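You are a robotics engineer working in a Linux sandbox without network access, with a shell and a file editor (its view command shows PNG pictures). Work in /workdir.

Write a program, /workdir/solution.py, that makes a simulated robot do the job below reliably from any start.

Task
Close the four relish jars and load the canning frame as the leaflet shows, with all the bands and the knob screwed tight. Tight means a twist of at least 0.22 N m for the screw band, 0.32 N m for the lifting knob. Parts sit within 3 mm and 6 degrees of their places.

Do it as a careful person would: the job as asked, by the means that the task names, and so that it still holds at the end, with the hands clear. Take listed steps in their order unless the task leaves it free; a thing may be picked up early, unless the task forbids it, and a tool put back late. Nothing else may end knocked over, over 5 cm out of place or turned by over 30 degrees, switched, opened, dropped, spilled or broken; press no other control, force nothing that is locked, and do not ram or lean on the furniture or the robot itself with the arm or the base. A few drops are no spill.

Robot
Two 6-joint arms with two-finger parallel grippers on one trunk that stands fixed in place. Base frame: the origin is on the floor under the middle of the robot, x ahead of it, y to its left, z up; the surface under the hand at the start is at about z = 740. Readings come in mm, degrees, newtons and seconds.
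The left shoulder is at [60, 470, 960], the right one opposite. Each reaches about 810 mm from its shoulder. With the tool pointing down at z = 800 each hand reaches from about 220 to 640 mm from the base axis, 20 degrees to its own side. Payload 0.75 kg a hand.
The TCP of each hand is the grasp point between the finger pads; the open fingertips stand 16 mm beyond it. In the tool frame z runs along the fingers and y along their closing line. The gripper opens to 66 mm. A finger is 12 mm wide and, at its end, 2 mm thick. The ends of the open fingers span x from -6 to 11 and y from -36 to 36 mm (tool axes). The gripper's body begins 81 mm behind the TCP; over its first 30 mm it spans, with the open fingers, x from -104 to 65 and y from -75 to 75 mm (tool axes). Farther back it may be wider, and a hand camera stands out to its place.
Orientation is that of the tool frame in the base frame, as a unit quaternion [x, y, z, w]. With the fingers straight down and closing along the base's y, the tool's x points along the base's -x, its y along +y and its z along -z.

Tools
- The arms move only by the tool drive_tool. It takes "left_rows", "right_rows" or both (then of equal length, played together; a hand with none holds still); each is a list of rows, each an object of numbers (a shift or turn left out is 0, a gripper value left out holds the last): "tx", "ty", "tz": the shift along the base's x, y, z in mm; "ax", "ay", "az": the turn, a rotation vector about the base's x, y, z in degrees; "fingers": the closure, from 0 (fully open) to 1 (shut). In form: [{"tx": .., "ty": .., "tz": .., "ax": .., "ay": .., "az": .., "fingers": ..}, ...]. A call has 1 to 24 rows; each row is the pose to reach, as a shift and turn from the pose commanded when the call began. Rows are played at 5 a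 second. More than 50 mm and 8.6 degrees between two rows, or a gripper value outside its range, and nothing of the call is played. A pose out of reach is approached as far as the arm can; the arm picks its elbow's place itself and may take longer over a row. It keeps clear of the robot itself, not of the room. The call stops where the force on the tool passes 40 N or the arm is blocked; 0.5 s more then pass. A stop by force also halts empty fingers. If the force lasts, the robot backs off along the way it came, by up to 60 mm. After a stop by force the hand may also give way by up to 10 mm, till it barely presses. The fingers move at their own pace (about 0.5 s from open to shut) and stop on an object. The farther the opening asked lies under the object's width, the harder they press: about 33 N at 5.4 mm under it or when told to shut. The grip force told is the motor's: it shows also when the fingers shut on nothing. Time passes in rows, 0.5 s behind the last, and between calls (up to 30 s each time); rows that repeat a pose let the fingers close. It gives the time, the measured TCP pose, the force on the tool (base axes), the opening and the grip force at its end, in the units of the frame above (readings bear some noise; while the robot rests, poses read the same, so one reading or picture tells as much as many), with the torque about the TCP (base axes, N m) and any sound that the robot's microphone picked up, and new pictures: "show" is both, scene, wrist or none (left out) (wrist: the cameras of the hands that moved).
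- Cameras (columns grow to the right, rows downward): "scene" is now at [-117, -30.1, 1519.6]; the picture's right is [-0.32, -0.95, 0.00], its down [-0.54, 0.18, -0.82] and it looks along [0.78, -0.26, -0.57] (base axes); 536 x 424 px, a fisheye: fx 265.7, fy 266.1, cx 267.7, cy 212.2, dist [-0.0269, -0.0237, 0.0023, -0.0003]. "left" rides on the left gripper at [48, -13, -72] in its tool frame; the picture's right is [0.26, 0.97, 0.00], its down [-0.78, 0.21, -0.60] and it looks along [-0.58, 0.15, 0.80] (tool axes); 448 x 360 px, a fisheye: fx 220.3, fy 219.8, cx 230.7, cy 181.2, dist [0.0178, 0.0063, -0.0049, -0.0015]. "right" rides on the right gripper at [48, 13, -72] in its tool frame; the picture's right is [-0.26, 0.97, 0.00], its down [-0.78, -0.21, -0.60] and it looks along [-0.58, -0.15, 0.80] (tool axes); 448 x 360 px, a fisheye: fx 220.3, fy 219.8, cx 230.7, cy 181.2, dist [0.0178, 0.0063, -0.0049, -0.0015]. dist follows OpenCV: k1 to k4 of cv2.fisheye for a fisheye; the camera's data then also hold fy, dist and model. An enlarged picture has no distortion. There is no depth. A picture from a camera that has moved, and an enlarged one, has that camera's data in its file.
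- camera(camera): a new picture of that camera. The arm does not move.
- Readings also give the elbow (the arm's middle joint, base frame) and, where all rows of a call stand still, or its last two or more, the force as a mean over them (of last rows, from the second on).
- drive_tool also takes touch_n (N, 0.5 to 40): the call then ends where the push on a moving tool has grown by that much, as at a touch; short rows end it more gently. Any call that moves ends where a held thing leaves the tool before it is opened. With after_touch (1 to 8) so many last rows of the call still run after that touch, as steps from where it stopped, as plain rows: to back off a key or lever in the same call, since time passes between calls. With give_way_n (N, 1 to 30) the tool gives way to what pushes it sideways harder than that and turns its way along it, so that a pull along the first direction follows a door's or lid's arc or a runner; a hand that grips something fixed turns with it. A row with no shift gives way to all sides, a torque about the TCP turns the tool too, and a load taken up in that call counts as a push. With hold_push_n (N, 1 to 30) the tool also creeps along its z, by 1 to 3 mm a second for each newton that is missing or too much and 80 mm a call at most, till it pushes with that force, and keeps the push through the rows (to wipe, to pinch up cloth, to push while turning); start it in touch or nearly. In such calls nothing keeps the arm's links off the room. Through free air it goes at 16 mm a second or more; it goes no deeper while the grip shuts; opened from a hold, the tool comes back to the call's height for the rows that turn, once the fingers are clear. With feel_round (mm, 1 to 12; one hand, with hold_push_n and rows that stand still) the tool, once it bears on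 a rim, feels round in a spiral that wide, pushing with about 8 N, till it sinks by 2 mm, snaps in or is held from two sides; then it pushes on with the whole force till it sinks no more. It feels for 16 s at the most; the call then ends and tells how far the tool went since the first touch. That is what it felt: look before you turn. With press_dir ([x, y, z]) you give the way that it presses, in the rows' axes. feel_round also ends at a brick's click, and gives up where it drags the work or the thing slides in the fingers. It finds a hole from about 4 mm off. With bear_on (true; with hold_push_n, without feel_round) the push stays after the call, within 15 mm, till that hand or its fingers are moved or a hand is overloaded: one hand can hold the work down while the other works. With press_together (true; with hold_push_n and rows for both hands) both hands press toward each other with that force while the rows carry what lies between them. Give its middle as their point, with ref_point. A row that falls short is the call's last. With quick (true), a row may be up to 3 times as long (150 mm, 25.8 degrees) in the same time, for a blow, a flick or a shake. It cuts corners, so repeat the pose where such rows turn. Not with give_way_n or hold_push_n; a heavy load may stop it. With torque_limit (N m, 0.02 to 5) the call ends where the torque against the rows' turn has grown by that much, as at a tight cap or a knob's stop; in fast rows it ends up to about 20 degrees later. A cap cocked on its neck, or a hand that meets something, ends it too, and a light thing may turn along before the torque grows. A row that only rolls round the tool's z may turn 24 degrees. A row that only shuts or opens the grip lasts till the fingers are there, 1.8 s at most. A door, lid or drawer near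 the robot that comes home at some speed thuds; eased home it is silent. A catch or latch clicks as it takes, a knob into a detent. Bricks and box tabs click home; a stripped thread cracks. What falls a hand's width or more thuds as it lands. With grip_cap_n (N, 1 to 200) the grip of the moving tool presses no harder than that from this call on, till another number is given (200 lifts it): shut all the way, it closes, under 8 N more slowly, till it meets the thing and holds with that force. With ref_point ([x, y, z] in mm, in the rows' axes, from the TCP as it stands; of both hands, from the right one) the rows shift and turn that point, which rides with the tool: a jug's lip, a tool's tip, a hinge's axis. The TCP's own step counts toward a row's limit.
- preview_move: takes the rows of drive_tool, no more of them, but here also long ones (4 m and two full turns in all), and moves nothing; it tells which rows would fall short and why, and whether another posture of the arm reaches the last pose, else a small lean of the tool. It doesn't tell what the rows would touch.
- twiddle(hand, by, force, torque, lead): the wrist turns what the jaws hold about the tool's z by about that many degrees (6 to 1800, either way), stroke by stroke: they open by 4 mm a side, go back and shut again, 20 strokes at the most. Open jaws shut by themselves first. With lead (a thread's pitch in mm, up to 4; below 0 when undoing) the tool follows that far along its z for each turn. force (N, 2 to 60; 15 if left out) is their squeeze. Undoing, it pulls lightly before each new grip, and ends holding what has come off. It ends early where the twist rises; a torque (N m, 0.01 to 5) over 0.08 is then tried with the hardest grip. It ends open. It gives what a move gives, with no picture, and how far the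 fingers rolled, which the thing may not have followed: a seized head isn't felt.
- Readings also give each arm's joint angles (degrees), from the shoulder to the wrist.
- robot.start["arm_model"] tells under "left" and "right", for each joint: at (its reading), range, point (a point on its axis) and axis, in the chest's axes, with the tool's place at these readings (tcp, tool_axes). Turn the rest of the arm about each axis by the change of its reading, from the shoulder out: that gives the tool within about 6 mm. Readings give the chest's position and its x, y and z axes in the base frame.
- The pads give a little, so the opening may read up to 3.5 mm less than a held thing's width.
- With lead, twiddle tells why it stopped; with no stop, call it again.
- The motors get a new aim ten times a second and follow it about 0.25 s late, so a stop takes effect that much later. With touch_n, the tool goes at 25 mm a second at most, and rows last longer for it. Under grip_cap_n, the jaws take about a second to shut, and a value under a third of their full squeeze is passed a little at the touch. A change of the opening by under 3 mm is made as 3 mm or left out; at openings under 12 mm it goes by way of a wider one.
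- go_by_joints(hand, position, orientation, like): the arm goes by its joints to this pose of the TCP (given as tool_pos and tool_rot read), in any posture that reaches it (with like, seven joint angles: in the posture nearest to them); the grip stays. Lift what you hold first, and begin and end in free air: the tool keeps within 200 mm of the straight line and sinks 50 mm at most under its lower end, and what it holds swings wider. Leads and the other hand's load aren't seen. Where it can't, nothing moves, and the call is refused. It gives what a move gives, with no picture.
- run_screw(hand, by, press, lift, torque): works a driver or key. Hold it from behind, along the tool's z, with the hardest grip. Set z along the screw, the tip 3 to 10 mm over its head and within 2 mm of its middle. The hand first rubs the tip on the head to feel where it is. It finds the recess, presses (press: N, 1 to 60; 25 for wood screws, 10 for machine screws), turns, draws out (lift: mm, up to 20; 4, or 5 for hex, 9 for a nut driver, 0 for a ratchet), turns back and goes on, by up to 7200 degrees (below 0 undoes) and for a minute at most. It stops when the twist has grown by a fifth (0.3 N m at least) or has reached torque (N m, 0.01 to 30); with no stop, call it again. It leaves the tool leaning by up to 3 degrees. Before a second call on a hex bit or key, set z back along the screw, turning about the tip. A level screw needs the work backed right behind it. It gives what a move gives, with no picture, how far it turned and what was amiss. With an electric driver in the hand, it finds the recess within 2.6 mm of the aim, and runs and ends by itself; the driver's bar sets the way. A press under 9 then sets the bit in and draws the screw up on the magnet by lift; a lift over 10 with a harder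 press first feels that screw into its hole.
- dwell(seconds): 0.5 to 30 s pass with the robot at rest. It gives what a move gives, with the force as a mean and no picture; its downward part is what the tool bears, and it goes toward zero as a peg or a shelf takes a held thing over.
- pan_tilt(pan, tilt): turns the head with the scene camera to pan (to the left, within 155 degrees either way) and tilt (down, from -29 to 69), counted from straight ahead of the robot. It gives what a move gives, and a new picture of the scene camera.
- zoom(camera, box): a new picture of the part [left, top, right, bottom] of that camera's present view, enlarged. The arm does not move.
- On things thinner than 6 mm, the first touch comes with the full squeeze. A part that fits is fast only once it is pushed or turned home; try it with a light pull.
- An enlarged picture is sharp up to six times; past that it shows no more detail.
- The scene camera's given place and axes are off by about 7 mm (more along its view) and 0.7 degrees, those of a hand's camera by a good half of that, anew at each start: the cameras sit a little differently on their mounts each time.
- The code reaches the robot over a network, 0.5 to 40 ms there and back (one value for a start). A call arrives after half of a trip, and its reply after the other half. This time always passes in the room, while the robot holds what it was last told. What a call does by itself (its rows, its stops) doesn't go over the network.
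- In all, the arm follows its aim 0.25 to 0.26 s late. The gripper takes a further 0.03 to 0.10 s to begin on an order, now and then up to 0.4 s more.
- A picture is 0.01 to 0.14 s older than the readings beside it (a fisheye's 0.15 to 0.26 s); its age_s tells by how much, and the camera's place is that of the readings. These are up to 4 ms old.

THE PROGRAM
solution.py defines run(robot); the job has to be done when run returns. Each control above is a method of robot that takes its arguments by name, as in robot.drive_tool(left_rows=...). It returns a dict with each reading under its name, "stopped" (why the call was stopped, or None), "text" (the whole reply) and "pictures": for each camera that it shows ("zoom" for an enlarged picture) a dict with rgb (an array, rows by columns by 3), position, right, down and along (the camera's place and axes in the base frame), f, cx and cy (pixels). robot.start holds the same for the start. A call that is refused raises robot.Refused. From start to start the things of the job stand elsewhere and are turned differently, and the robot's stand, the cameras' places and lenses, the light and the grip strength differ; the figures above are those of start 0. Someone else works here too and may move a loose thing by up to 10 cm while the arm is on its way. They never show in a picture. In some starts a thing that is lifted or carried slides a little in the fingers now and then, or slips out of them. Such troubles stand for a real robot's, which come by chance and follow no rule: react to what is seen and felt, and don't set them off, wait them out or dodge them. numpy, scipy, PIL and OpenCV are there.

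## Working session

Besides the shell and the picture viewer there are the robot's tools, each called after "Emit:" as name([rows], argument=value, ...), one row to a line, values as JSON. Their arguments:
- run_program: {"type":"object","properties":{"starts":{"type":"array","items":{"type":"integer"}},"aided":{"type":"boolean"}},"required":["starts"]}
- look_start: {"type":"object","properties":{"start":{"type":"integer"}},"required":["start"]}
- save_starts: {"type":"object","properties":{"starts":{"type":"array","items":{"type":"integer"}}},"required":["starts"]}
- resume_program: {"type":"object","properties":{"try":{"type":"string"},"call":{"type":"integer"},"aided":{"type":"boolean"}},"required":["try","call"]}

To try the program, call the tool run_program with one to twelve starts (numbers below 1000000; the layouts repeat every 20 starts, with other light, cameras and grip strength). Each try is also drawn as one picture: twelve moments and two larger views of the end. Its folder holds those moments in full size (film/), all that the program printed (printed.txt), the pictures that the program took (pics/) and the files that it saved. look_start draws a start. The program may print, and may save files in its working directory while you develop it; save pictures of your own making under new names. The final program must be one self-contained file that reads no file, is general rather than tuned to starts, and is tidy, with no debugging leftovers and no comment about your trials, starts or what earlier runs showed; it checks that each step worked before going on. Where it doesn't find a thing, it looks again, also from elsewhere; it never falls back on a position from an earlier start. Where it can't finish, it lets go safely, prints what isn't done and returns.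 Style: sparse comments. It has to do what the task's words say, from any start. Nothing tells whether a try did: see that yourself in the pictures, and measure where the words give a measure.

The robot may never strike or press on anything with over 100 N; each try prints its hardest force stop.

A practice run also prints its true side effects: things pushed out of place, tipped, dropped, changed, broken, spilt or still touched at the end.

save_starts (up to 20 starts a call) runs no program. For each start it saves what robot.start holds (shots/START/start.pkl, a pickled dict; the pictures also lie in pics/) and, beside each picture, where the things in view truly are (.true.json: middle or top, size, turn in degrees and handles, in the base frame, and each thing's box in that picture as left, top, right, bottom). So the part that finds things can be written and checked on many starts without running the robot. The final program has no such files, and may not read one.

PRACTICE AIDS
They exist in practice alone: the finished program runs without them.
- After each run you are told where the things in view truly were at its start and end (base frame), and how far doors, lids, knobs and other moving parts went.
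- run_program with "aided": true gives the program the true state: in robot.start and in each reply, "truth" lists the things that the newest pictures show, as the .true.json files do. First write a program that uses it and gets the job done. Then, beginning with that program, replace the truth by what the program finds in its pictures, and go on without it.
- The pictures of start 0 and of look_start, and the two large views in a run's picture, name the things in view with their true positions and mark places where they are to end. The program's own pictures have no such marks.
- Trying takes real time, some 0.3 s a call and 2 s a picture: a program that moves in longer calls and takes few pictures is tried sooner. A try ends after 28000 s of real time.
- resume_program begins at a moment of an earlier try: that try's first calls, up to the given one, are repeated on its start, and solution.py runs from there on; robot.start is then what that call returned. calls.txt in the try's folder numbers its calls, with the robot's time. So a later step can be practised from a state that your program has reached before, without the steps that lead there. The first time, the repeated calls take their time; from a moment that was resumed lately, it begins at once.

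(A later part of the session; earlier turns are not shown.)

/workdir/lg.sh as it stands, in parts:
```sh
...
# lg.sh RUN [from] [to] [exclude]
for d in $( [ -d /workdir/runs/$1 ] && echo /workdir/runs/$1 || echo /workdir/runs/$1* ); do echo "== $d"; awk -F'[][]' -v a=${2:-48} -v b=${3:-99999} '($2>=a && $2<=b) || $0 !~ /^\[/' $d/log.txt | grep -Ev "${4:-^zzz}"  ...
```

```bash
cd /workdir && sed -i 's/side=(\[0-9.-\]+)/around=([0-9.-]+)/' lg.sh && cat lg.sh && cat dev/load.py && cat tmp/r1.py && cat dev/devlib.py && cat dev/inject.py
```

```text
#!/bin/bash
# lg.sh RUN [from] [to] [exclude]
for d in $( [ -d /workdir/runs/$1 ] && echo /workdir/runs/$1 || echo /workdir/runs/$1* ); do echo "== $d"; awk -F'[][]' -v a=${2:-48} -v b=${3:-99999} '($2>=a && $2<=b) || $0 !~ /^\[/' $d/log.txt | grep -Ev "${4:-^zzz}" | sed -E 's/Grasp\(facing=(np.int64\()?(-?[0-9]+)\)?, lean=([0-9.]+), roll=([0-9.-]+), around=([0-9.-]+)\)/G(\2,\3,\4,\5)/; s/  +/ /g; s/\[ /[/g; s/measure/m/; s/ tilt 0\/0//g' | cut -c1-190; done
import os,glob,json,pickle,sys,time,traceback
for f in sorted(glob.glob('src/[a-g]_*.py')): exec(open(f).read())
exec(open('dev/devlib.py').read().split('_call=Arm.call')[0])
def note(*a): pass
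class R: pass
def load(run,tag):
    return restore(R(),pickle.load(open(f'runs/{run}/ck/{tag}.pkl','rb')))
import zlib
from PIL import Image
def stream(f):
    out=[]
    with open(f,'rb') as h:
        while True:
            try: out.append(pickle.load(h))
            except EOFError: return out
_idx={}
def picture(run,crc):
    if run not in _idx:
        c=f'tmp/crc_{run}.pkl'
        if not os.path.exists(c): pickle.dump({zlib.crc32(np.ascontiguousarray(np.array(Image.open(f).convert('RGB'))).tobytes()):f for f in glob.glob(f'runs/{run}/pics/*.png')},open(c,'wb'))
        _idx[run]=pickle.load(open(c,'rb'))
    f=_idx[run].get(crc)
    if not f: return None
    d=json.load(open(f[:-4]+'.json')); d['rgb']=np.array(Image.open(f).convert('RGB')); return d
def rebuild(run,r):
    p=picture(run,r['crc'])
    if p is None: return None
    v=View(p,r['grey']); v.pose=r['pose']; v.clear=np.frombuffer(zlib.decompress(r['mask']),np.uint8).reshape(v.clear.shape).copy()
    P=[Part(k,T) for k,T,l,o in r['parts']]
    for p,(k,T,l,o) in zip(P,r['parts']): p.level=l; p.on=None if o is None else P[o]
    return v,P,dict(zip(P,r['loose']))
def true_of(r,p):
    c=[t for t in r['truth'] if KIND.get(t['name'])==p.kind]
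    t=min(c,key=lambda t:norm(t['centre'][:2]-p.at[:2])) if c else None
    return t if t and norm(t['centre'][:2]-p.at[:2])<25 else None
exec(open('dev/load.py').read())
j=load('075_start112','end'); arm=j.left
ring=[p for p in j.of('ring') if p.on and not p.done][0]
print('rails',j.one('rails').at,j.one('rails').bulk.boxes[3],ring.at, arm.pose[:3,3])
T=j.hover(ring.at+34*UP,60); T2=frame(-20*T[:3,0])@T
for X in (T,T2,j.aloft(arm,T2,arm.points(66))):
    print(X[:3,3],yaw_of(X),arm.angles(X),arm.strain(X,1),clearance(apply(X,hand_points(66)),j.of('rails')))
j=load('075_start100','end'); arm=j.left; part=arm.held
print(arm.grip.round(2),arm.pose.round(2)); c=Carry(part,arm.grip,arm.pose)
print('tips',-apply(inv(arm.grip),c.points)[:,2].min(), 'slant',180-tilt_of(arm.grip))
sp=j.free_spots(part); print(len(sp),j.staging(arm,c,sp,.5))
X=j.aloft(arm,arm.pose,c.points); print(arm.angles(arm.pose),arm.angles(X),arm.strain(X,1),clearance(apply(X,c.points),j.of('rails')),clearance(apply(arm.pose,c.points),j.of('rails')))
for pr,s in sp[:6]:
    print(round(pr,1),s,[ (round(arm.strain(T,.5),1), round(j.room(T,c.points,load=part),1), j.route(arm,arm.pose,T,c.points,part) is not None) for T in placings(arm.grip,s) if arm.strain(T,.5)<9])


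import pickle, os, time, base64, traceback, copy
np.set_printoptions(precision=1,suppress=True,linewidth=200)
KIND={'canning frame base':'base','jar spacer plate':'plate','corn relish jar':'jar','sealing ring':'ring','jar lid':'lid','hold-down cross':'cross','screw band':'band','lifting knob':'knob'}
class Spy:
    def __init__(s,r): s.r=r; s.n=0; s.start=r.start; s.Refused=r.Refused; s.last=r.start; s.truth=r.start.get('truth'); s.clock=0
    def __getattr__(s,name):
        f=getattr(s.r,name)
        def g(**k):
            rep=f(**k); s.n+=1; s.last=rep; s.clock=rep.get('clock',s.clock)
            if rep.get('truth'): s.truth=rep['truth']
            if rep.get('stopped') or rep.get('sound'): log('STOP',rep.get('stopped'),rep.get('sound'))
            return rep
        return g
G={'troubles':0,'max':3,'stop':None}
class Halt(Exception): pass
def log(*a):
    with open('log.txt','a') as f: print(f'[{G["spy"].n}]',*[round(x,2) if isinstance(x,float) else x for x in a],file=f)
def tr(kind,at):
    c=[t for t in G['spy'].truth or [] if KIND.get(t['name'])==kind]
    return min(c,key=lambda t:norm(t['centre'][:2]-at[:2])) if c else None
def err(p):
    t=tr(p.kind,p.middle)
    if not t or norm(t['centre'][:2]-p.middle[:2])>45+90*(p.kind=='base'): return ''
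    return f"err {apply(p.pose,(0,0,p.shape.height/2))-t['centre']} tilt {tilt_of(p.pose):.0f}/{t['tilt']}"+(f" yaw {wrap(yaw_of(p.pose)-t['yaw']-45*(p.kind=='cross'),90):.1f}" if p.kind in SQUARE else '')
def draw(view,outlines,name):
    im=np.clip(view.rgb*110,0,255).astype(np.uint8)[...,::-1].copy()
    im[view.clear==0]=im[view.clear==0]//4*3+np.uint8([30,0,30])
    for o in outlines:
        if not len(o) or o.view is not view: continue
        P,uv,n,g=o.project(); _,_,off,cl=o.measure(4)
        for p,f,c in zip(uv,off,cl):
            cv2.circle(im,(int(p[0]*16),int(p[1]*16)),14,(0,255,0) if abs(f)<1.5 and c>.3 else (255,0,255),-1,cv2.LINE_AA,4)
    cv2.putText(im,f'{G["spy"].n} {name}',(4,14),0,.5,(0,255,255),1)
    os.makedirs('dbg',exist_ok=True); cv2.imwrite(f'dbg/{G["spy"].n:04d}_{name}.jpg',im,[cv2.IMWRITE_JPEG_QUALITY,88])
def note(tag,*a):
    if tag in('measure','grip'):
        part,loose,O,views,share=a
        if len(views)>1 or views[0].q is None: return
        draw(views[0],O,f'{tag}_{part.kind}'); h=views[0].owner.held
        log(tag,part.kind,f'{share:.2f}',offset(part.pose,loose[part][0])[[0,1,2,5]],err(part),*(['| held',f'{agreement(O,[h]):.2f}',offset(h.pose,loose[h][0])[:3],err(h)] if h in loose and tag!='grip' else []),*([inv(views[0].owner.pose)[:3]@part.pose[:,3]] if tag=='grip' else []))
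    elif tag=='hunt':
        kind,spot,share,part,views=a; log('HUNT',kind,spot,share,*([part.at,f'tilt {tilt_of(part.pose):.0f}',err(part)] if part else []))
        for k,v in enumerate(views): draw(v,[Outline(v,part,G['job'].parts)] if part else [],f'hunt{k}')
    elif tag=='checkpoint':
        checkpoint(G['job'],a[0])
        if a[0]==G['stop']: raise Halt()
    elif tag=='trouble':
        log('TROUBLE',a[0],[f'{f.name}' for f in traceback.extract_tb(a[0].__traceback__)][2:]); G['troubles']+=1; print(G['spy'].n,'trouble',a[0])
        if G['troubles']>=G['max']: raise Halt()
    else: log(tag,*a)
def checkpoint(b,tag):
    def plain(o): return {k:v for k,v in o.__dict__.items() if k not in('lens','held','robot','shape','on','bulk')}
    ix=lambda p: b.parts.index(p) if p in b.parts else None
    d=dict(arms=[plain(a) for a in b.arms],held=[ix(a.held) for a in b.arms],head=plain(b.head),job={k:v for k,v in b.__dict__.items() if k not in('robot','left','right','arms','head','parts','lost','decoys','dice') and not callable(v)},
           parts=[plain(p) for p in b.parts],leaflet=[p.bulk.boxes[-1][:,1] for p in b.of('rails')],on=[ix(p.on) for p in b.parts],n=b.robot.n,lens=[{**o.lens.__dict__,'rgb':None,'clear':None} for o in (b.left,b.right,b.head)])
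    os.makedirs('ck',exist_ok=True); pickle.dump(d,open(f'ck/{tag}.pkl','wb')); log('CHECKPOINT',tag,f'clock {b.robot.clock} real {time.time()-G["t0"]:.0f}'); G['last']=tag
    if tag[:4] in('band','cros','knob','end'): log('JUDGE',judge())
def restore(robot,d):
    b=Job.__new__(Job); b.robot=robot; robot.n=d['n']; b.unrest=0; b.__dict__.update(d['job']); b.lost=[]; b.decoys=[]; b.dice=np.random.default_rng(0)
    def new(c,x): o=c.__new__(c); o.__dict__.update(x); return o
    b.left,b.right=b.arms=tuple(new(Arm,x) for x in d['arms']); b.head=new(Head,d['head']); b.parts=[new(Part,{**Part(x['kind'],None).__dict__,**x}) for x in d['parts']]
    for e in d.get('leaflet',[]): b.one('rails').bulk=furniture(*e)
    for p,k in zip(b.parts,d['on']): p.on=None if k is None else b.parts[k]
    for o,l in zip((b.left,b.right,b.head),d['lens']): o.robot=robot; o.lens=new(View,l)
    for a,h in zip(b.arms,d['held']): a.held=None if h is None else b.parts[h]
    return b
_call=Arm.call
def traced(s,name,**k):
    rep=_call(s,name,**k); st=[f.name for f in traceback.extract_stack()[:-1]]; st=st[st.index('run')+1:] if 'run' in st else st
    G['pending']=(s,dict(n=s.robot.n,side=s.side,stack=st,clock=rep['clock'],q=s.q,raw=np.array(rep[s.side+'_joint angles'])[s.JOINTS],reading=s.reading,command=s.command,pose=s.pose,at=s.at,force=s.force,moment=s.moment,gap=s.gap,squeeze=s.squeeze,sense=s.sense,held=s.held and s.held.kind,sag=s.sag(s.pose),text=rep['text'].split('\n')[0][:0]+str(rep['stopped'] or rep['text'][-200:]).replace('\n',' ') if rep['stopped'] or 'out of reach' in rep['text'] else ''))
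    return rep
_drive=Arm.drive
def drive(s,*a,**k):
    try: return _drive(s,*a,**k)
    finally:
        if G.get('pending'):
            d=G.pop('pending')[1]; d['qc']=s.q_command
            with open('trace.pkl','ab') as f: pickle.dump(d,f)
            if d['text']: log('TEXT',d['text'])
Arm.call,Arm.drive=traced,drive
BLOB=None
def go(job): job.work(); job.survey()
def run(robot):
    robot=G['spy']=Spy(robot); G['t0']=time.time()
    if G.get('lottery'): lottery(robot)
    job=G['job']=restore(robot,pickle.loads(base64.b64decode(BLOB))) if BLOB else Job(robot)
    try:
        if not BLOB:
            job.begin()
            for p in job.parts: log(p.kind,p.at,err(p))
            log('leaflet',job.one('rails').bulk.boxes[-1][:,1]); note('checkpoint','begun')
        go(job)
    except Halt: pass
    except Exception: log(traceback.format_exc()); print(traceback.format_exc()[-300:])
    print('last',G.get('last'),'real',round(time.time()-G['t0'])); checkpoint(job,'end')
def judge():
    T=G['spy'].truth or []; by=lambda k:[t for t in T if KIND.get(t['name'])==k]; c=lambda t:np.array(t['centre'],float); out=[]
    for ref in ('base','plate'):
        if by(ref):
            B=standing(*c(by(ref)[0]),by(ref)[0]['yaw']); rel=[apply(inv(B),c(j)) for j in by('jar')]
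            out.append(f"jars/{ref} "+' '.join(f"{norm(np.abs(r[:2])-41):.1f}" for r in rel if norm(r[:2])<70))
    if by('base'):
        b=by('base')[0]
        for k in ('plate','cross','knob'):
            for t in by(k):
                if norm((c(t)-c(b))[:2])<30: out.append(f"{k} {norm((c(t)-c(b))[:2]):.1f} z{c(t)[2]:.1f} t{t['tilt']} y{wrap(t['yaw']-b['yaw'],90):.0f}")
    for k in ('ring','lid','band'):
        s=[f"{norm((c(t)-c(j))[:2]):.1f}/z{c(t)[2]:.1f}/t{t['tilt']}"+(f"/a{wrap(t['yaw']-j['yaw']):.0f}" if k=='band' else '') for j in by('jar') for t in by(k) if norm((c(t)-c(j))[:2])<20]
        if s: out.append(k+' '+' '.join(s))
    return ' | '.join(out)
import zlib
_vinit=View.__init__
def vinit(s,picture,grey=None): _vinit(s,picture,grey); s.crc=zlib.crc32(np.ascontiguousarray(picture['rgb']).tobytes()); s.grey=grey
View.__init__=vinit
_fit=fit
def fit(views,loose,others=(),spans=(8,6,4,3,2,2)):
    if len(views)==1 and getattr(views[0],'q',None) is not None and all(isinstance(p,Part) and p.kind!='fingers' for p in loose):
        v=views[0]; P=list(loose)+[p for p in others if p not in loose]
        with open('fits.pkl','ab') as f: pickle.dump(dict(n=G['spy'].n,stack=[x.name for x in traceback.extract_stack()[-7:-1]],crc=v.crc,grey=v.grey,pose=v.pose,mask=zlib.compress(v.clear.tobytes()),spans=spans,
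            parts=[(p.kind,p.pose,p.level,P.index(p.on) if p.on in P else None) for p in P],loose=list(loose.values()),held=P.index(v.owner.held) if v.owner.held in P else None,tool=v.owner.pose,gap=v.owner.gap,
            truth=[{k:t[k] for k in('name','centre','yaw','tilt')} for t in G['spy'].truth or [] if t['name'] in KIND]),f)
    return _fit(views,loose,others,spans)
import random
_follow=Arm.follow
def follow(s,path,rest=1,**k):
    st=[f.name for f in traceback.extract_stack()]
    job=G['job']
    if s.held and st[-2] in('travel','draw_near') and 'recover' not in st and G.get('drop',{}).get(s.held.kind,0)>0 and len(path)>3:
        kind=s.held.kind; base=job.one('base'); P=np.array([(T@s.grip)[:3,3] for T in path])
        near=np.abs(apply(inv(base.pose),P)[:,:2]).max(1)<85+min(s.held.bulk.radius,83)
        if 'bring' in st and near[:-1].any() and sum(p.done for p in job.of(kind))>=G.get('after',{}).get(kind,0):
            rng=G.setdefault('rng',random.Random(int(base.at[0]*100))); i=rng.choice(list(np.flatnonzero(near[:-1]))); G['drop'][kind]-=1
            _follow(s,path[:i+1],0); at=(s.pose@s.grip)[:3,3]
            try: _follow(s,path[i+1:i+2],2,fingers=max(0,1-(s.gap+14)/66))
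            except Trouble: pass
            s.set_fingers(0,4); G['dropped']=(kind,at,s.held)
            log('INJECT',kind,apply(inv(base.pose),at),f'{near.sum()}/{len(path)}')
            raise Trouble('injected drop')
    return _follow(s,path,rest,**k)
Arm.follow=follow
def truth_near(kind,at):
    job=G['job']; B=job.one('base').pose
    return [(apply(inv(B),t['centre']).round().tolist(),t['tilt']) for t in G['spy'].truth or [] if KIND.get(t['name'])==kind and all(norm(t['centre'][:2]-p.at[:2])>16 for p in job.of(kind))]

def lottery(robot):
    r=random.Random(int(sum(robot.start['left_tool_pos'])*10+robot.start['right_tool_pos'][0]*1000))
    G['drop']={'plate':int(r.random()<.4),'jar':int(r.random()<.6),'cross':int(r.random()<.45),r.choice(['ring','lid','band','knob']):int(r.random()<.6)}
    G['after']={k:r.randrange(4) for k in('jar','ring','lid','band')}
    log('LOTTERY',G['drop'],G['after'],os.getcwd())
```

```bash
cd /workdir && cat src/c_vision.py
```

```text
# ---------------------------------------------------------------- fitting shapes to pictures

class Part:
    def __init__(self, kind, pose, shape=None):
        self.kind, self.pose = kind, pose
        self.shape, self.bulk = shape or SHAPES[kind], BULKS.get(kind)
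        self.level, self.on, self.done, self.fallen = TABLE, None, False, False

    @property
    def at(self):
        return self.pose[:3, 3]

    @property
    def middle(self):
        return apply(self.pose, (0, 0, self.shape.height / 2))

    @property
    def aslant(self):
        """Whether it may lie other than upright on its level."""
        return self.fallen or self.kind == "ring" and not self.on

    @property
    def bearers(self):
        """The part itself and all that it rests on."""
        return [self] + (self.on.bearers if self.on else [])


class View:
    """A picture, scaled so that the table is neutral grey, and the camera's pose."""

    def __init__(self, picture, grey=None):
        self.rgb = cv2.GaussianBlur(picture["rgb"].astype(np.float32), (0, 0), .7)
        if grey is not None:
            self.rgb /= np.float32(grey)
        self.size = np.array(self.rgb.shape[1::-1])
        self.focal = np.array([picture["f"], picture.get("fy", picture["f"])])
        self.centre = np.array([picture["cx"], picture["cy"]])
        self.dist = picture.get("dist")
        self.pose = camera_pose(picture)
        blank = np.pad(picture["rgb"].max(2) <= 6, 1, constant_values=True).astype(np.uint8)
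        patches = cv2.connectedComponents(blank)[1]
        self.clear = cv2.erode(np.uint8(patches != patches[0, 0]), np.ones((5, 5), np.uint8))[1:-1, 1:-1].copy()

    @property
    def eye(self):
        return self.pose[:3, 3]

    def pixels(self, P):
        P = (P - self.eye) @ self.pose[:3, :3]
        if self.dist is None:
            scale = 1 / np.maximum(P[..., 2], 1e-3)
        else:
            r = np.maximum(np.hypot(P[..., 0], P[..., 1]), 1e-6)
            t = np.minimum(np.arctan2(r, P[..., 2]), 1.5)
            scale = t * np.polyval(np.r_[self.dist[::-1], 1], t * t) / r
        return P[..., :2] * scale[..., None] * self.focal + self.centre

    def box(self, point, radius):
        half = int(np.clip(radius / norm(point - self.eye) * self.focal[0], 30, 150))
        middle = np.clip(self.pixels(np.array(point, float)), half, self.size - half).astype(int)
        return [*(middle - half).tolist(), *(middle + half).tolist()]

    def sample(self, uv, image=None):
        uv = np.clip(uv, -9, 9999).astype(np.float32)
        return cv2.remap(self.rgb if image is None else image, uv[..., 0], uv[..., 1], cv2.INTER_LINEAR)

    def faces(self, part):
        r, h = part.shape.radius * .7, part.shape.height
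        P = apply(part.pose, [(0, 0, 0), (0, 0, h), (r, 0, h), (-r, 0, h), (0, r, h), (0, -r, h)])
        return bool(self.shows(self.pixels(P)[None]).any())

    def hide(self, corners):
        """Leaves out what lies behind the hull of these points."""
        t = np.linspace(0, 1, 7)[:, None, None, None]
        uv = self.pixels((corners[:, None] * t + corners * (1 - t)).reshape(-1, 3))
        cv2.fillConvexPoly(self.clear, cv2.convexHull(np.clip(uv, -3000, 3000).astype(np.int32)), 0)

    def shows(self, uv):
        return self.sample(uv.reshape(-1, uv.shape[-2], 2), self.clear).reshape(uv.shape[:-1]) > 0


def first_hits(eye, P, parts):
    """Material, owner and depth beyond P of what the rays from the eye through P meet."""
    rays = unit(P - eye)
    material, owner, depth = np.zeros(len(P), int), np.full(len(P), -1), np.full(len(P), 1e3)
    for k, part in enumerate(parts):
        shape = part.shape
        to_middle = part.middle - P
        reach, abreast = np.hypot(shape.radius, shape.height / 2), np.sum(to_middle * rays, 1)
        near = np.flatnonzero((np.linalg.norm(np.cross(to_middle, rays), axis=1) < reach) & (abreast < reach + 90))
        if not len(near):
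            continue
        depths = np.c_[abreast[near, None] + np.arange(-reach, reach, 1.4), np.tile(np.arange(-10, 10, .5), (len(near), 1))]
        start, way = apply(inv(part.pose), P[near]), rays[near] @ part.pose[:3, :3]
        met = shape.material(start[:, None] + way[:, None] * depths[..., None])
        depths[(met == 0) | (depths < -np.linalg.norm(P[near] - eye, axis=1)[:, None])] = 1e3
        first = np.arange(len(near)), depths.argmin(1)
        nearer = depths[first] < depth[near]
        i = near[nearer]
        material[i], owner[i], depth[i] = met[first][nearer], k, depths[first][nearer]
    return material, owner, depth


class Outline:
    """The edge points of a part that a view should show, and the colour step at each."""

    def __init__(self, view, part, others=(), every=1):
        self.view, self.part = view, part
        parts = [part] + [p for p in others if p is not part]
        local, along = part.shape.edges(apply(inv(part.pose), view.eye))
        shown = np.flatnonzero(view.shows(view.pixels(apply(part.pose, local))[None])[0])[::every]
        local, along = local[shown], along[shown]
        P = apply(part.pose, local)
        side = unit(np.cross(P - view.eye, along @ part.pose[:3, :3].T))
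        (m0, o0, d0), (m1, o1, d1) = (first_hits(view.eye, P + s * .4 * side, parts) for s in (1, -1))
        keep = (np.where(d0 < d1, o0, o1) == 0) & (np.minimum(d0, d1) < 4) & (np.maximum(d0, d1) > -1) & (m0 != m1)
        step = (COLOURS[m0] - COLOURS[m1])[keep]
        hue = step - step.mean(1, keepdims=True)
        tinted = np.linalg.norm(hue, axis=1) > .25
        step[tinted] = hue[tinted] + .15 * (step - hue)[tinted]
        self.cue = unit(step)
        self.either_way = np.isin(np.maximum(m0, m1)[keep], (METAL, FLANK, GLASS, MIRROR))
        self.cue[self.either_way] = 3 ** -.5
        self.local, self.along, self.side = local[keep], along[keep], side[keep] @ part.pose[:3, :3]

    def __len__(self):
        return len(self.local)

    def project(self):
        pose, view = self.part.pose, self.view
        P = apply(pose, self.local)
        uv = view.pixels(P)
        slope = np.stack([view.pixels(P + .1 * e) - uv for e in np.eye(3)], 2) * 10
        tangent = unit(np.einsum("nij,nj->ni", slope, self.along @ pose[:3, :3].T))
        normal = tangent[:, ::-1] * (1, -1)
        gain = np.einsum("ni,nij->nj", normal, slope)
        sign = np.sign(np.sum(gain * (self.side @ pose[:3, :3].T), 1))[:, None]
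        return P, uv, normal * sign, gain * sign

    def strength(self, ahead, behind):
        rise = np.sum((ahead - behind) * self.cue[:, None], 2) / ((ahead + behind).mean(2) / 2 + .25)
        return np.where(self.either_way[:, None], np.abs(rise), rise)

    def measure(self, span):
        """For each point, how many pixels off its edge lies, and how distinct it is."""
        P, uv, normal, gain = self.project()
        steps = np.arange(-span - 2, span + 3.)
        spots = uv[:, None] + normal[:, None] * steps[:, None]
        colours, shown = self.view.sample(spots), self.view.shows(spots)
        rise = np.sum((colours[:, 2:] - colours[:, :-2]) * self.cue[:, None], 2)
        rise /= colours.mean((1, 2))[:, None] + .25
        rise = np.where(self.either_way[:, None], np.abs(rise), rise) * shown[:, 1:-1]
        peak = (rise[:, 1:-1] >= rise[:, :-2]) & (rise[:, 1:-1] > rise[:, 2:])
        best = (rise[:, 1:-1] * peak * np.exp(-.5 * (steps[2:-2] / span) ** 2)).argmax(1)
        n = np.arange(len(P))
        a, b, c = (rise[n, best + k] for k in range(3))
        off = steps[best + 2] + np.clip(.5 * (c - a) / np.maximum(2 * b - a - c, 1e-6), -.5, .5)
        return P, gain, off, np.clip(b * peak[n, best] / .08 - .25, 0, 1)

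    def support(self):
        """The share of the points that lie on an edge of the right kind."""
        if len(self) < 8:
            return 0.0
        _, _, off, clarity = self.measure(4)
        return float(np.mean(clarity * (np.abs(off) < 1.5)))

    def scores(self, shifts, width):
        """Edge evidence for the part moved by each of the shifts."""
        P, _, normal, _ = self.project()
        uv = self.view.pixels(P[:, None] + shifts)
        image = cv2.GaussianBlur(self.view.rgb, (0, 0), .6 * width)
        ahead, behind = (self.view.sample(uv + s * width * normal[:, None], image) for s in (1, -1))
        return np.mean(np.tanh(self.strength(ahead, behind) / .25) * self.view.shows(uv), 0)

    def votes(self, poses, width):
        """Edge evidence, summed over the points, for the part in each of some poses near its own."""
        view = self.view
        image = cv2.GaussianBlur(view.rgb, (0, 0), .6 * width * view.focal[0] / norm(self.part.at - view.eye))
        a, b = (view.pixels(placed(poses, self.local + s * width * self.side)) for s in (1, -1))
        strength = self.strength(view.sample(a, image), view.sample(b, image))
        return np.sum(np.tanh(strength / .25) * view.shows(a) * view.shows(b), 0)


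def square_grid(half, step):
    ticks = np.arange(-half, half + step / 2, step)
    x, y = np.meshgrid(ticks, ticks)
    return np.c_[x.ravel(), y.ravel(), np.zeros(x.size)]


def seek(views, parts, others, half):
    """The level shift, up to half either way, that lays the parts best on the pictures."""
    outlines = [o for o in (Outline(v, p, others) for v in views for p in parts if v.faces(p)) if len(o) > 8]
    if not outlines:
        return np.zeros(3)
    step = max(1.0, half / 14)
    shifts = square_grid(half, step)
    width = max(1.5, step * views[0].focal[0] / norm(parts[0].at - views[0].eye))
    scores = np.average([o.scores(shifts, width) for o in outlines], 0, [len(o) for o in outlines])
    return shifts[np.argmax(scores - .07 * np.linalg.norm(shifts, axis=1) / half)]


def fit(views, loose, others=(), spans=(8, 6, 4, 3, 2, 2)):
    """Moves parts and views till the parts' edges lie on the pictures' edges.

    loose maps each to its prior: a pose and the spread of its six coordinates. A part takes along what it bears.
    Returns the outlines and the covariance that is left."""
    column = {thing: slice(6 * k, 6 * k + 6) for k, thing in enumerate(loose)}
    stiffness = np.concatenate([1 / np.square(np.array(spread, float)) for _, spread in loose.values()])
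    priors = {thing: pose for thing, (pose, _) in loose.items()}
    parts = [p for p in loose if isinstance(p, Part)]
    scene = parts + [p for p in others if p not in loose]
    outlines, hessian = [], np.diag(stiffness)
    for turn, span in enumerate(spans):
        if turn in (0, len(spans) // 2):
            outlines = [Outline(v, p, scene) for v in views for p in parts if v.faces(p)]
            outlines = [o for o in outlines if len(o) > 5]
        if not outlines:
            break
        rows, offs, weights = [], [], []
        for o in outlines:
            P, gain, off, clarity = o.measure(span)
            row = np.zeros((len(P), len(stiffness)))
            for part in (p for p in o.part.bearers if p in loose):
                row[:, column[part]] = np.c_[gain, np.radians(np.cross(P - part.at, gain))]
            if o.view in column:
                row[:, column[o.view]] = -np.c_[gain, np.radians(np.cross(P - o.view.eye, gain))]
            rows.append(row), offs.append(off), weights.append(clarity)
        A, off, clarity = np.vstack(rows), np.concatenate(offs), np.concatenate(weights)
        strayed = np.concatenate([offset(thing.pose, priors[thing]) for thing in loose])
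        step = np.zeros(len(stiffness))
        for scale in np.array([.8, .5, .35, .3]) * span:
            w = clarity / (1 + ((off - A @ step) / scale) ** 2) ** 2 / max(1.0, span / 3) ** 2
            hessian = A.T @ (A * w[:, None]) + np.diag(stiffness)
            step = np.linalg.solve(hessian, A.T @ (w * off) - stiffness * strayed)
        for thing in loose:
            motion = nudged(thing.pose, step[column[thing]]) @ inv(thing.pose)
            thing.pose = motion @ thing.pose
            for rider in (p for p in parts if thing in p.bearers[1:]):
                rider.pose, priors[rider] = motion @ rider.pose, motion @ priors[rider]
    return outlines, inv(hessian)


def agreement(outlines, parts):
    """The share of the parts' edge points that the pictures bear out."""
    own = [o for o in outlines if o.part in parts]
    return sum(o.support() * len(o) for o in own) / max(sum(len(o) for o in own), 25)


def resting(part, aside, rise):
    """The prior of a part whose place is known to within so much."""
    if part.aslant:
        return part.pose, (aside, aside, 3, 10, 10, 5)
    return upright(part.pose, part.level), (aside, aside, rise, rise / 4, rise / 4, 5)


def likely_places(views, kind, area):
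    """Poses within an area at which the pictures most resemble a part, best first."""
    radius = SHAPES[kind].radius
    step, half = (2.0, 60) if radius < 50 else (4.0, 112)
    yaws = np.arange(-45, 45, 6) if kind in SQUARE else [0]
    shifts, found = square_grid(half, step), []
    for middle in lattice(*(np.c_[area + [[half], [-half]], [TABLE + 5 * (kind == "ring")] * 2]), 2 * half):
        view = min(views, key=lambda v: norm(v.pixels(middle) / v.size - .5))
        width = max(1.5, .8 * step * view.focal[0] / norm(middle - view.eye))
        for yaw in yaws:
            outline = Outline(view, Part(kind, standing(*middle, yaw)), every=4 if kind in SQUARE else 2)
            if len(outline) > 15:
                scores = outline.scores(shifts, width).astype(np.float32)
                peaks = scores == cv2.dilate(scores.reshape(int(len(shifts) ** .5), -1), np.ones((7, 7))).ravel()
                found += [(scores[k], (*(middle + shifts[k]), yaw)) for k in np.argsort(-scores * peaks)[:8]]
    return (standing(*place) for _, place in sorted(found, reverse=True))


def relief(parts, middle, half):
    """A function that gives the height of what lies on the table at points round a middle."""
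    spots = square_grid(half, 3) + (*middle[:2], TABLE + 50)
    tops = np.maximum(TABLE, TABLE + 50 - first_hits(middle + 1e5 * UP, spots, parts)[2])
    tops = cv2.erode(tops.reshape(int(len(spots) ** .5), -1), np.ones((4, 4)))
    return lambda P: tops[tuple(np.clip((P[..., k] - spots[0, k]) / 3, 0, len(tops) - 1).astype(int) for k in (1, 0))]


def scatter(part, n, spread):
    """So many poses round that of a part, shifted and turned about its middle by up to the spread."""
    steps, poses = np.random.default_rng(n).uniform(-1, 1, (n, 6)) * spread, np.tile(np.eye(4), (n, 1, 1))
    tilts, yaws = (Rotation.from_rotvec(np.radians(steps[:, 3:] * axes)) for axes in ((1, 1, 0), UP))
    poses[:, :3, :3] = (tilts * yaws).as_matrix() @ part.pose[:3, :3]
    poses[:, :3, 3] = part.middle + steps[:, :3] - poses[:, :3, 2] * part.shape.height / 2
    return poses


def ranked(views, part, poses, width, others=()):
    """The twenty of these poses of a part that the views support best, each with its score."""
    every = max(1, len(part.shape.edges(UP)[0]) // 180)
    outlines = [o for o in (Outline(view, part, others, every) for view in views) if len(o) > 5]
    scores = sum((o.votes(poses, width) for o in outlines), np.zeros(len(poses))) / max(sum(map(len, outlines)), 90)
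    return [(scores[k], poses[k]) for k in np.argsort(-scores)[:20]]


def any_posture(views, kind, middle, others):
    """The best match for a part that rests anyhow on the others near a point, and how well its edges agree."""
    ground, flat, found = relief(others, middle, 240), kind in SQUARE, []
    tilts = [(0, 1), (45, 6), (90, 9), (135, 6), (180, 1)][:1 if flat else 5 if kind in TUMBLING else 3]
    turns = [rot(tilt * heading(360 * k / n)) for tilt, n in tilts for k in range(n)]
    for spot in square_grid(73, 73) + (*middle[:2], TABLE + 35):
        for R in turns:
            part = Part(kind, frame(spot - R[:, 2] * SHAPES[kind].height / 2, R))
            poses = scatter(part, 12000 if flat else 700, (37, 37, 0, 28, 28, 45 if flat else 22))
            P = placed(poses, part.bulk.points[::len(part.bulk.points) // 40])
            poses[:, 2, 3] += np.max(ground(P) - P[..., 2], 0)
            found += ranked(views, part, poses, 4)[:20 if flat else 2]
    for keep, reach, width in (60, 8, 3), (20, 5, 2), (6, 3, 1.5):
        rough, found = sorted(found, key=lambda f: -f[0]), []
        for _, pose in rough:
            part = Part(kind, pose)
            new = all(norm(part.middle - p.middle) > 18 for p in others if p.kind == kind)
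            if new and len(found) < keep and all(np.abs(offset(pose, f[1])[:5]).max() > reach for f in found):
                poses = scatter(part, 800, reach * np.repeat([1, .8 if flat else 1.6], 3))
                found.append(ranked(views, part, poses, width, others)[0])
    parts = [Part(kind, pose) for _, pose in found]
    if kind in TUMBLING:
        parts += [Part(kind, p.pose @ frame(2 * TUMBLING[kind] * UP, rot((180, 0, 0)))) for p in parts[:2]]
    best = -1.0, 0.0, None
    for part in parts:
        outlines, _ = fit(views, {part: (part.pose, (5, 5, 5, 6, 6, 6))}, others, (10, 8, 6, 4, 3, 3, 2, 2))
        share = agreement(outlines, [part]) * min(1, sum(map(len, outlines)) / 120)
        P = apply(part.pose, part.bulk.points)
        merit = share - .01 * min(10, abs(np.min(P[:, 2] - ground(P))))
        if merit > best[0] and all(norm(part.middle - p.middle) > 18 for p in others if p.kind == kind):
            best = merit, share, part
    return best[1:]
```

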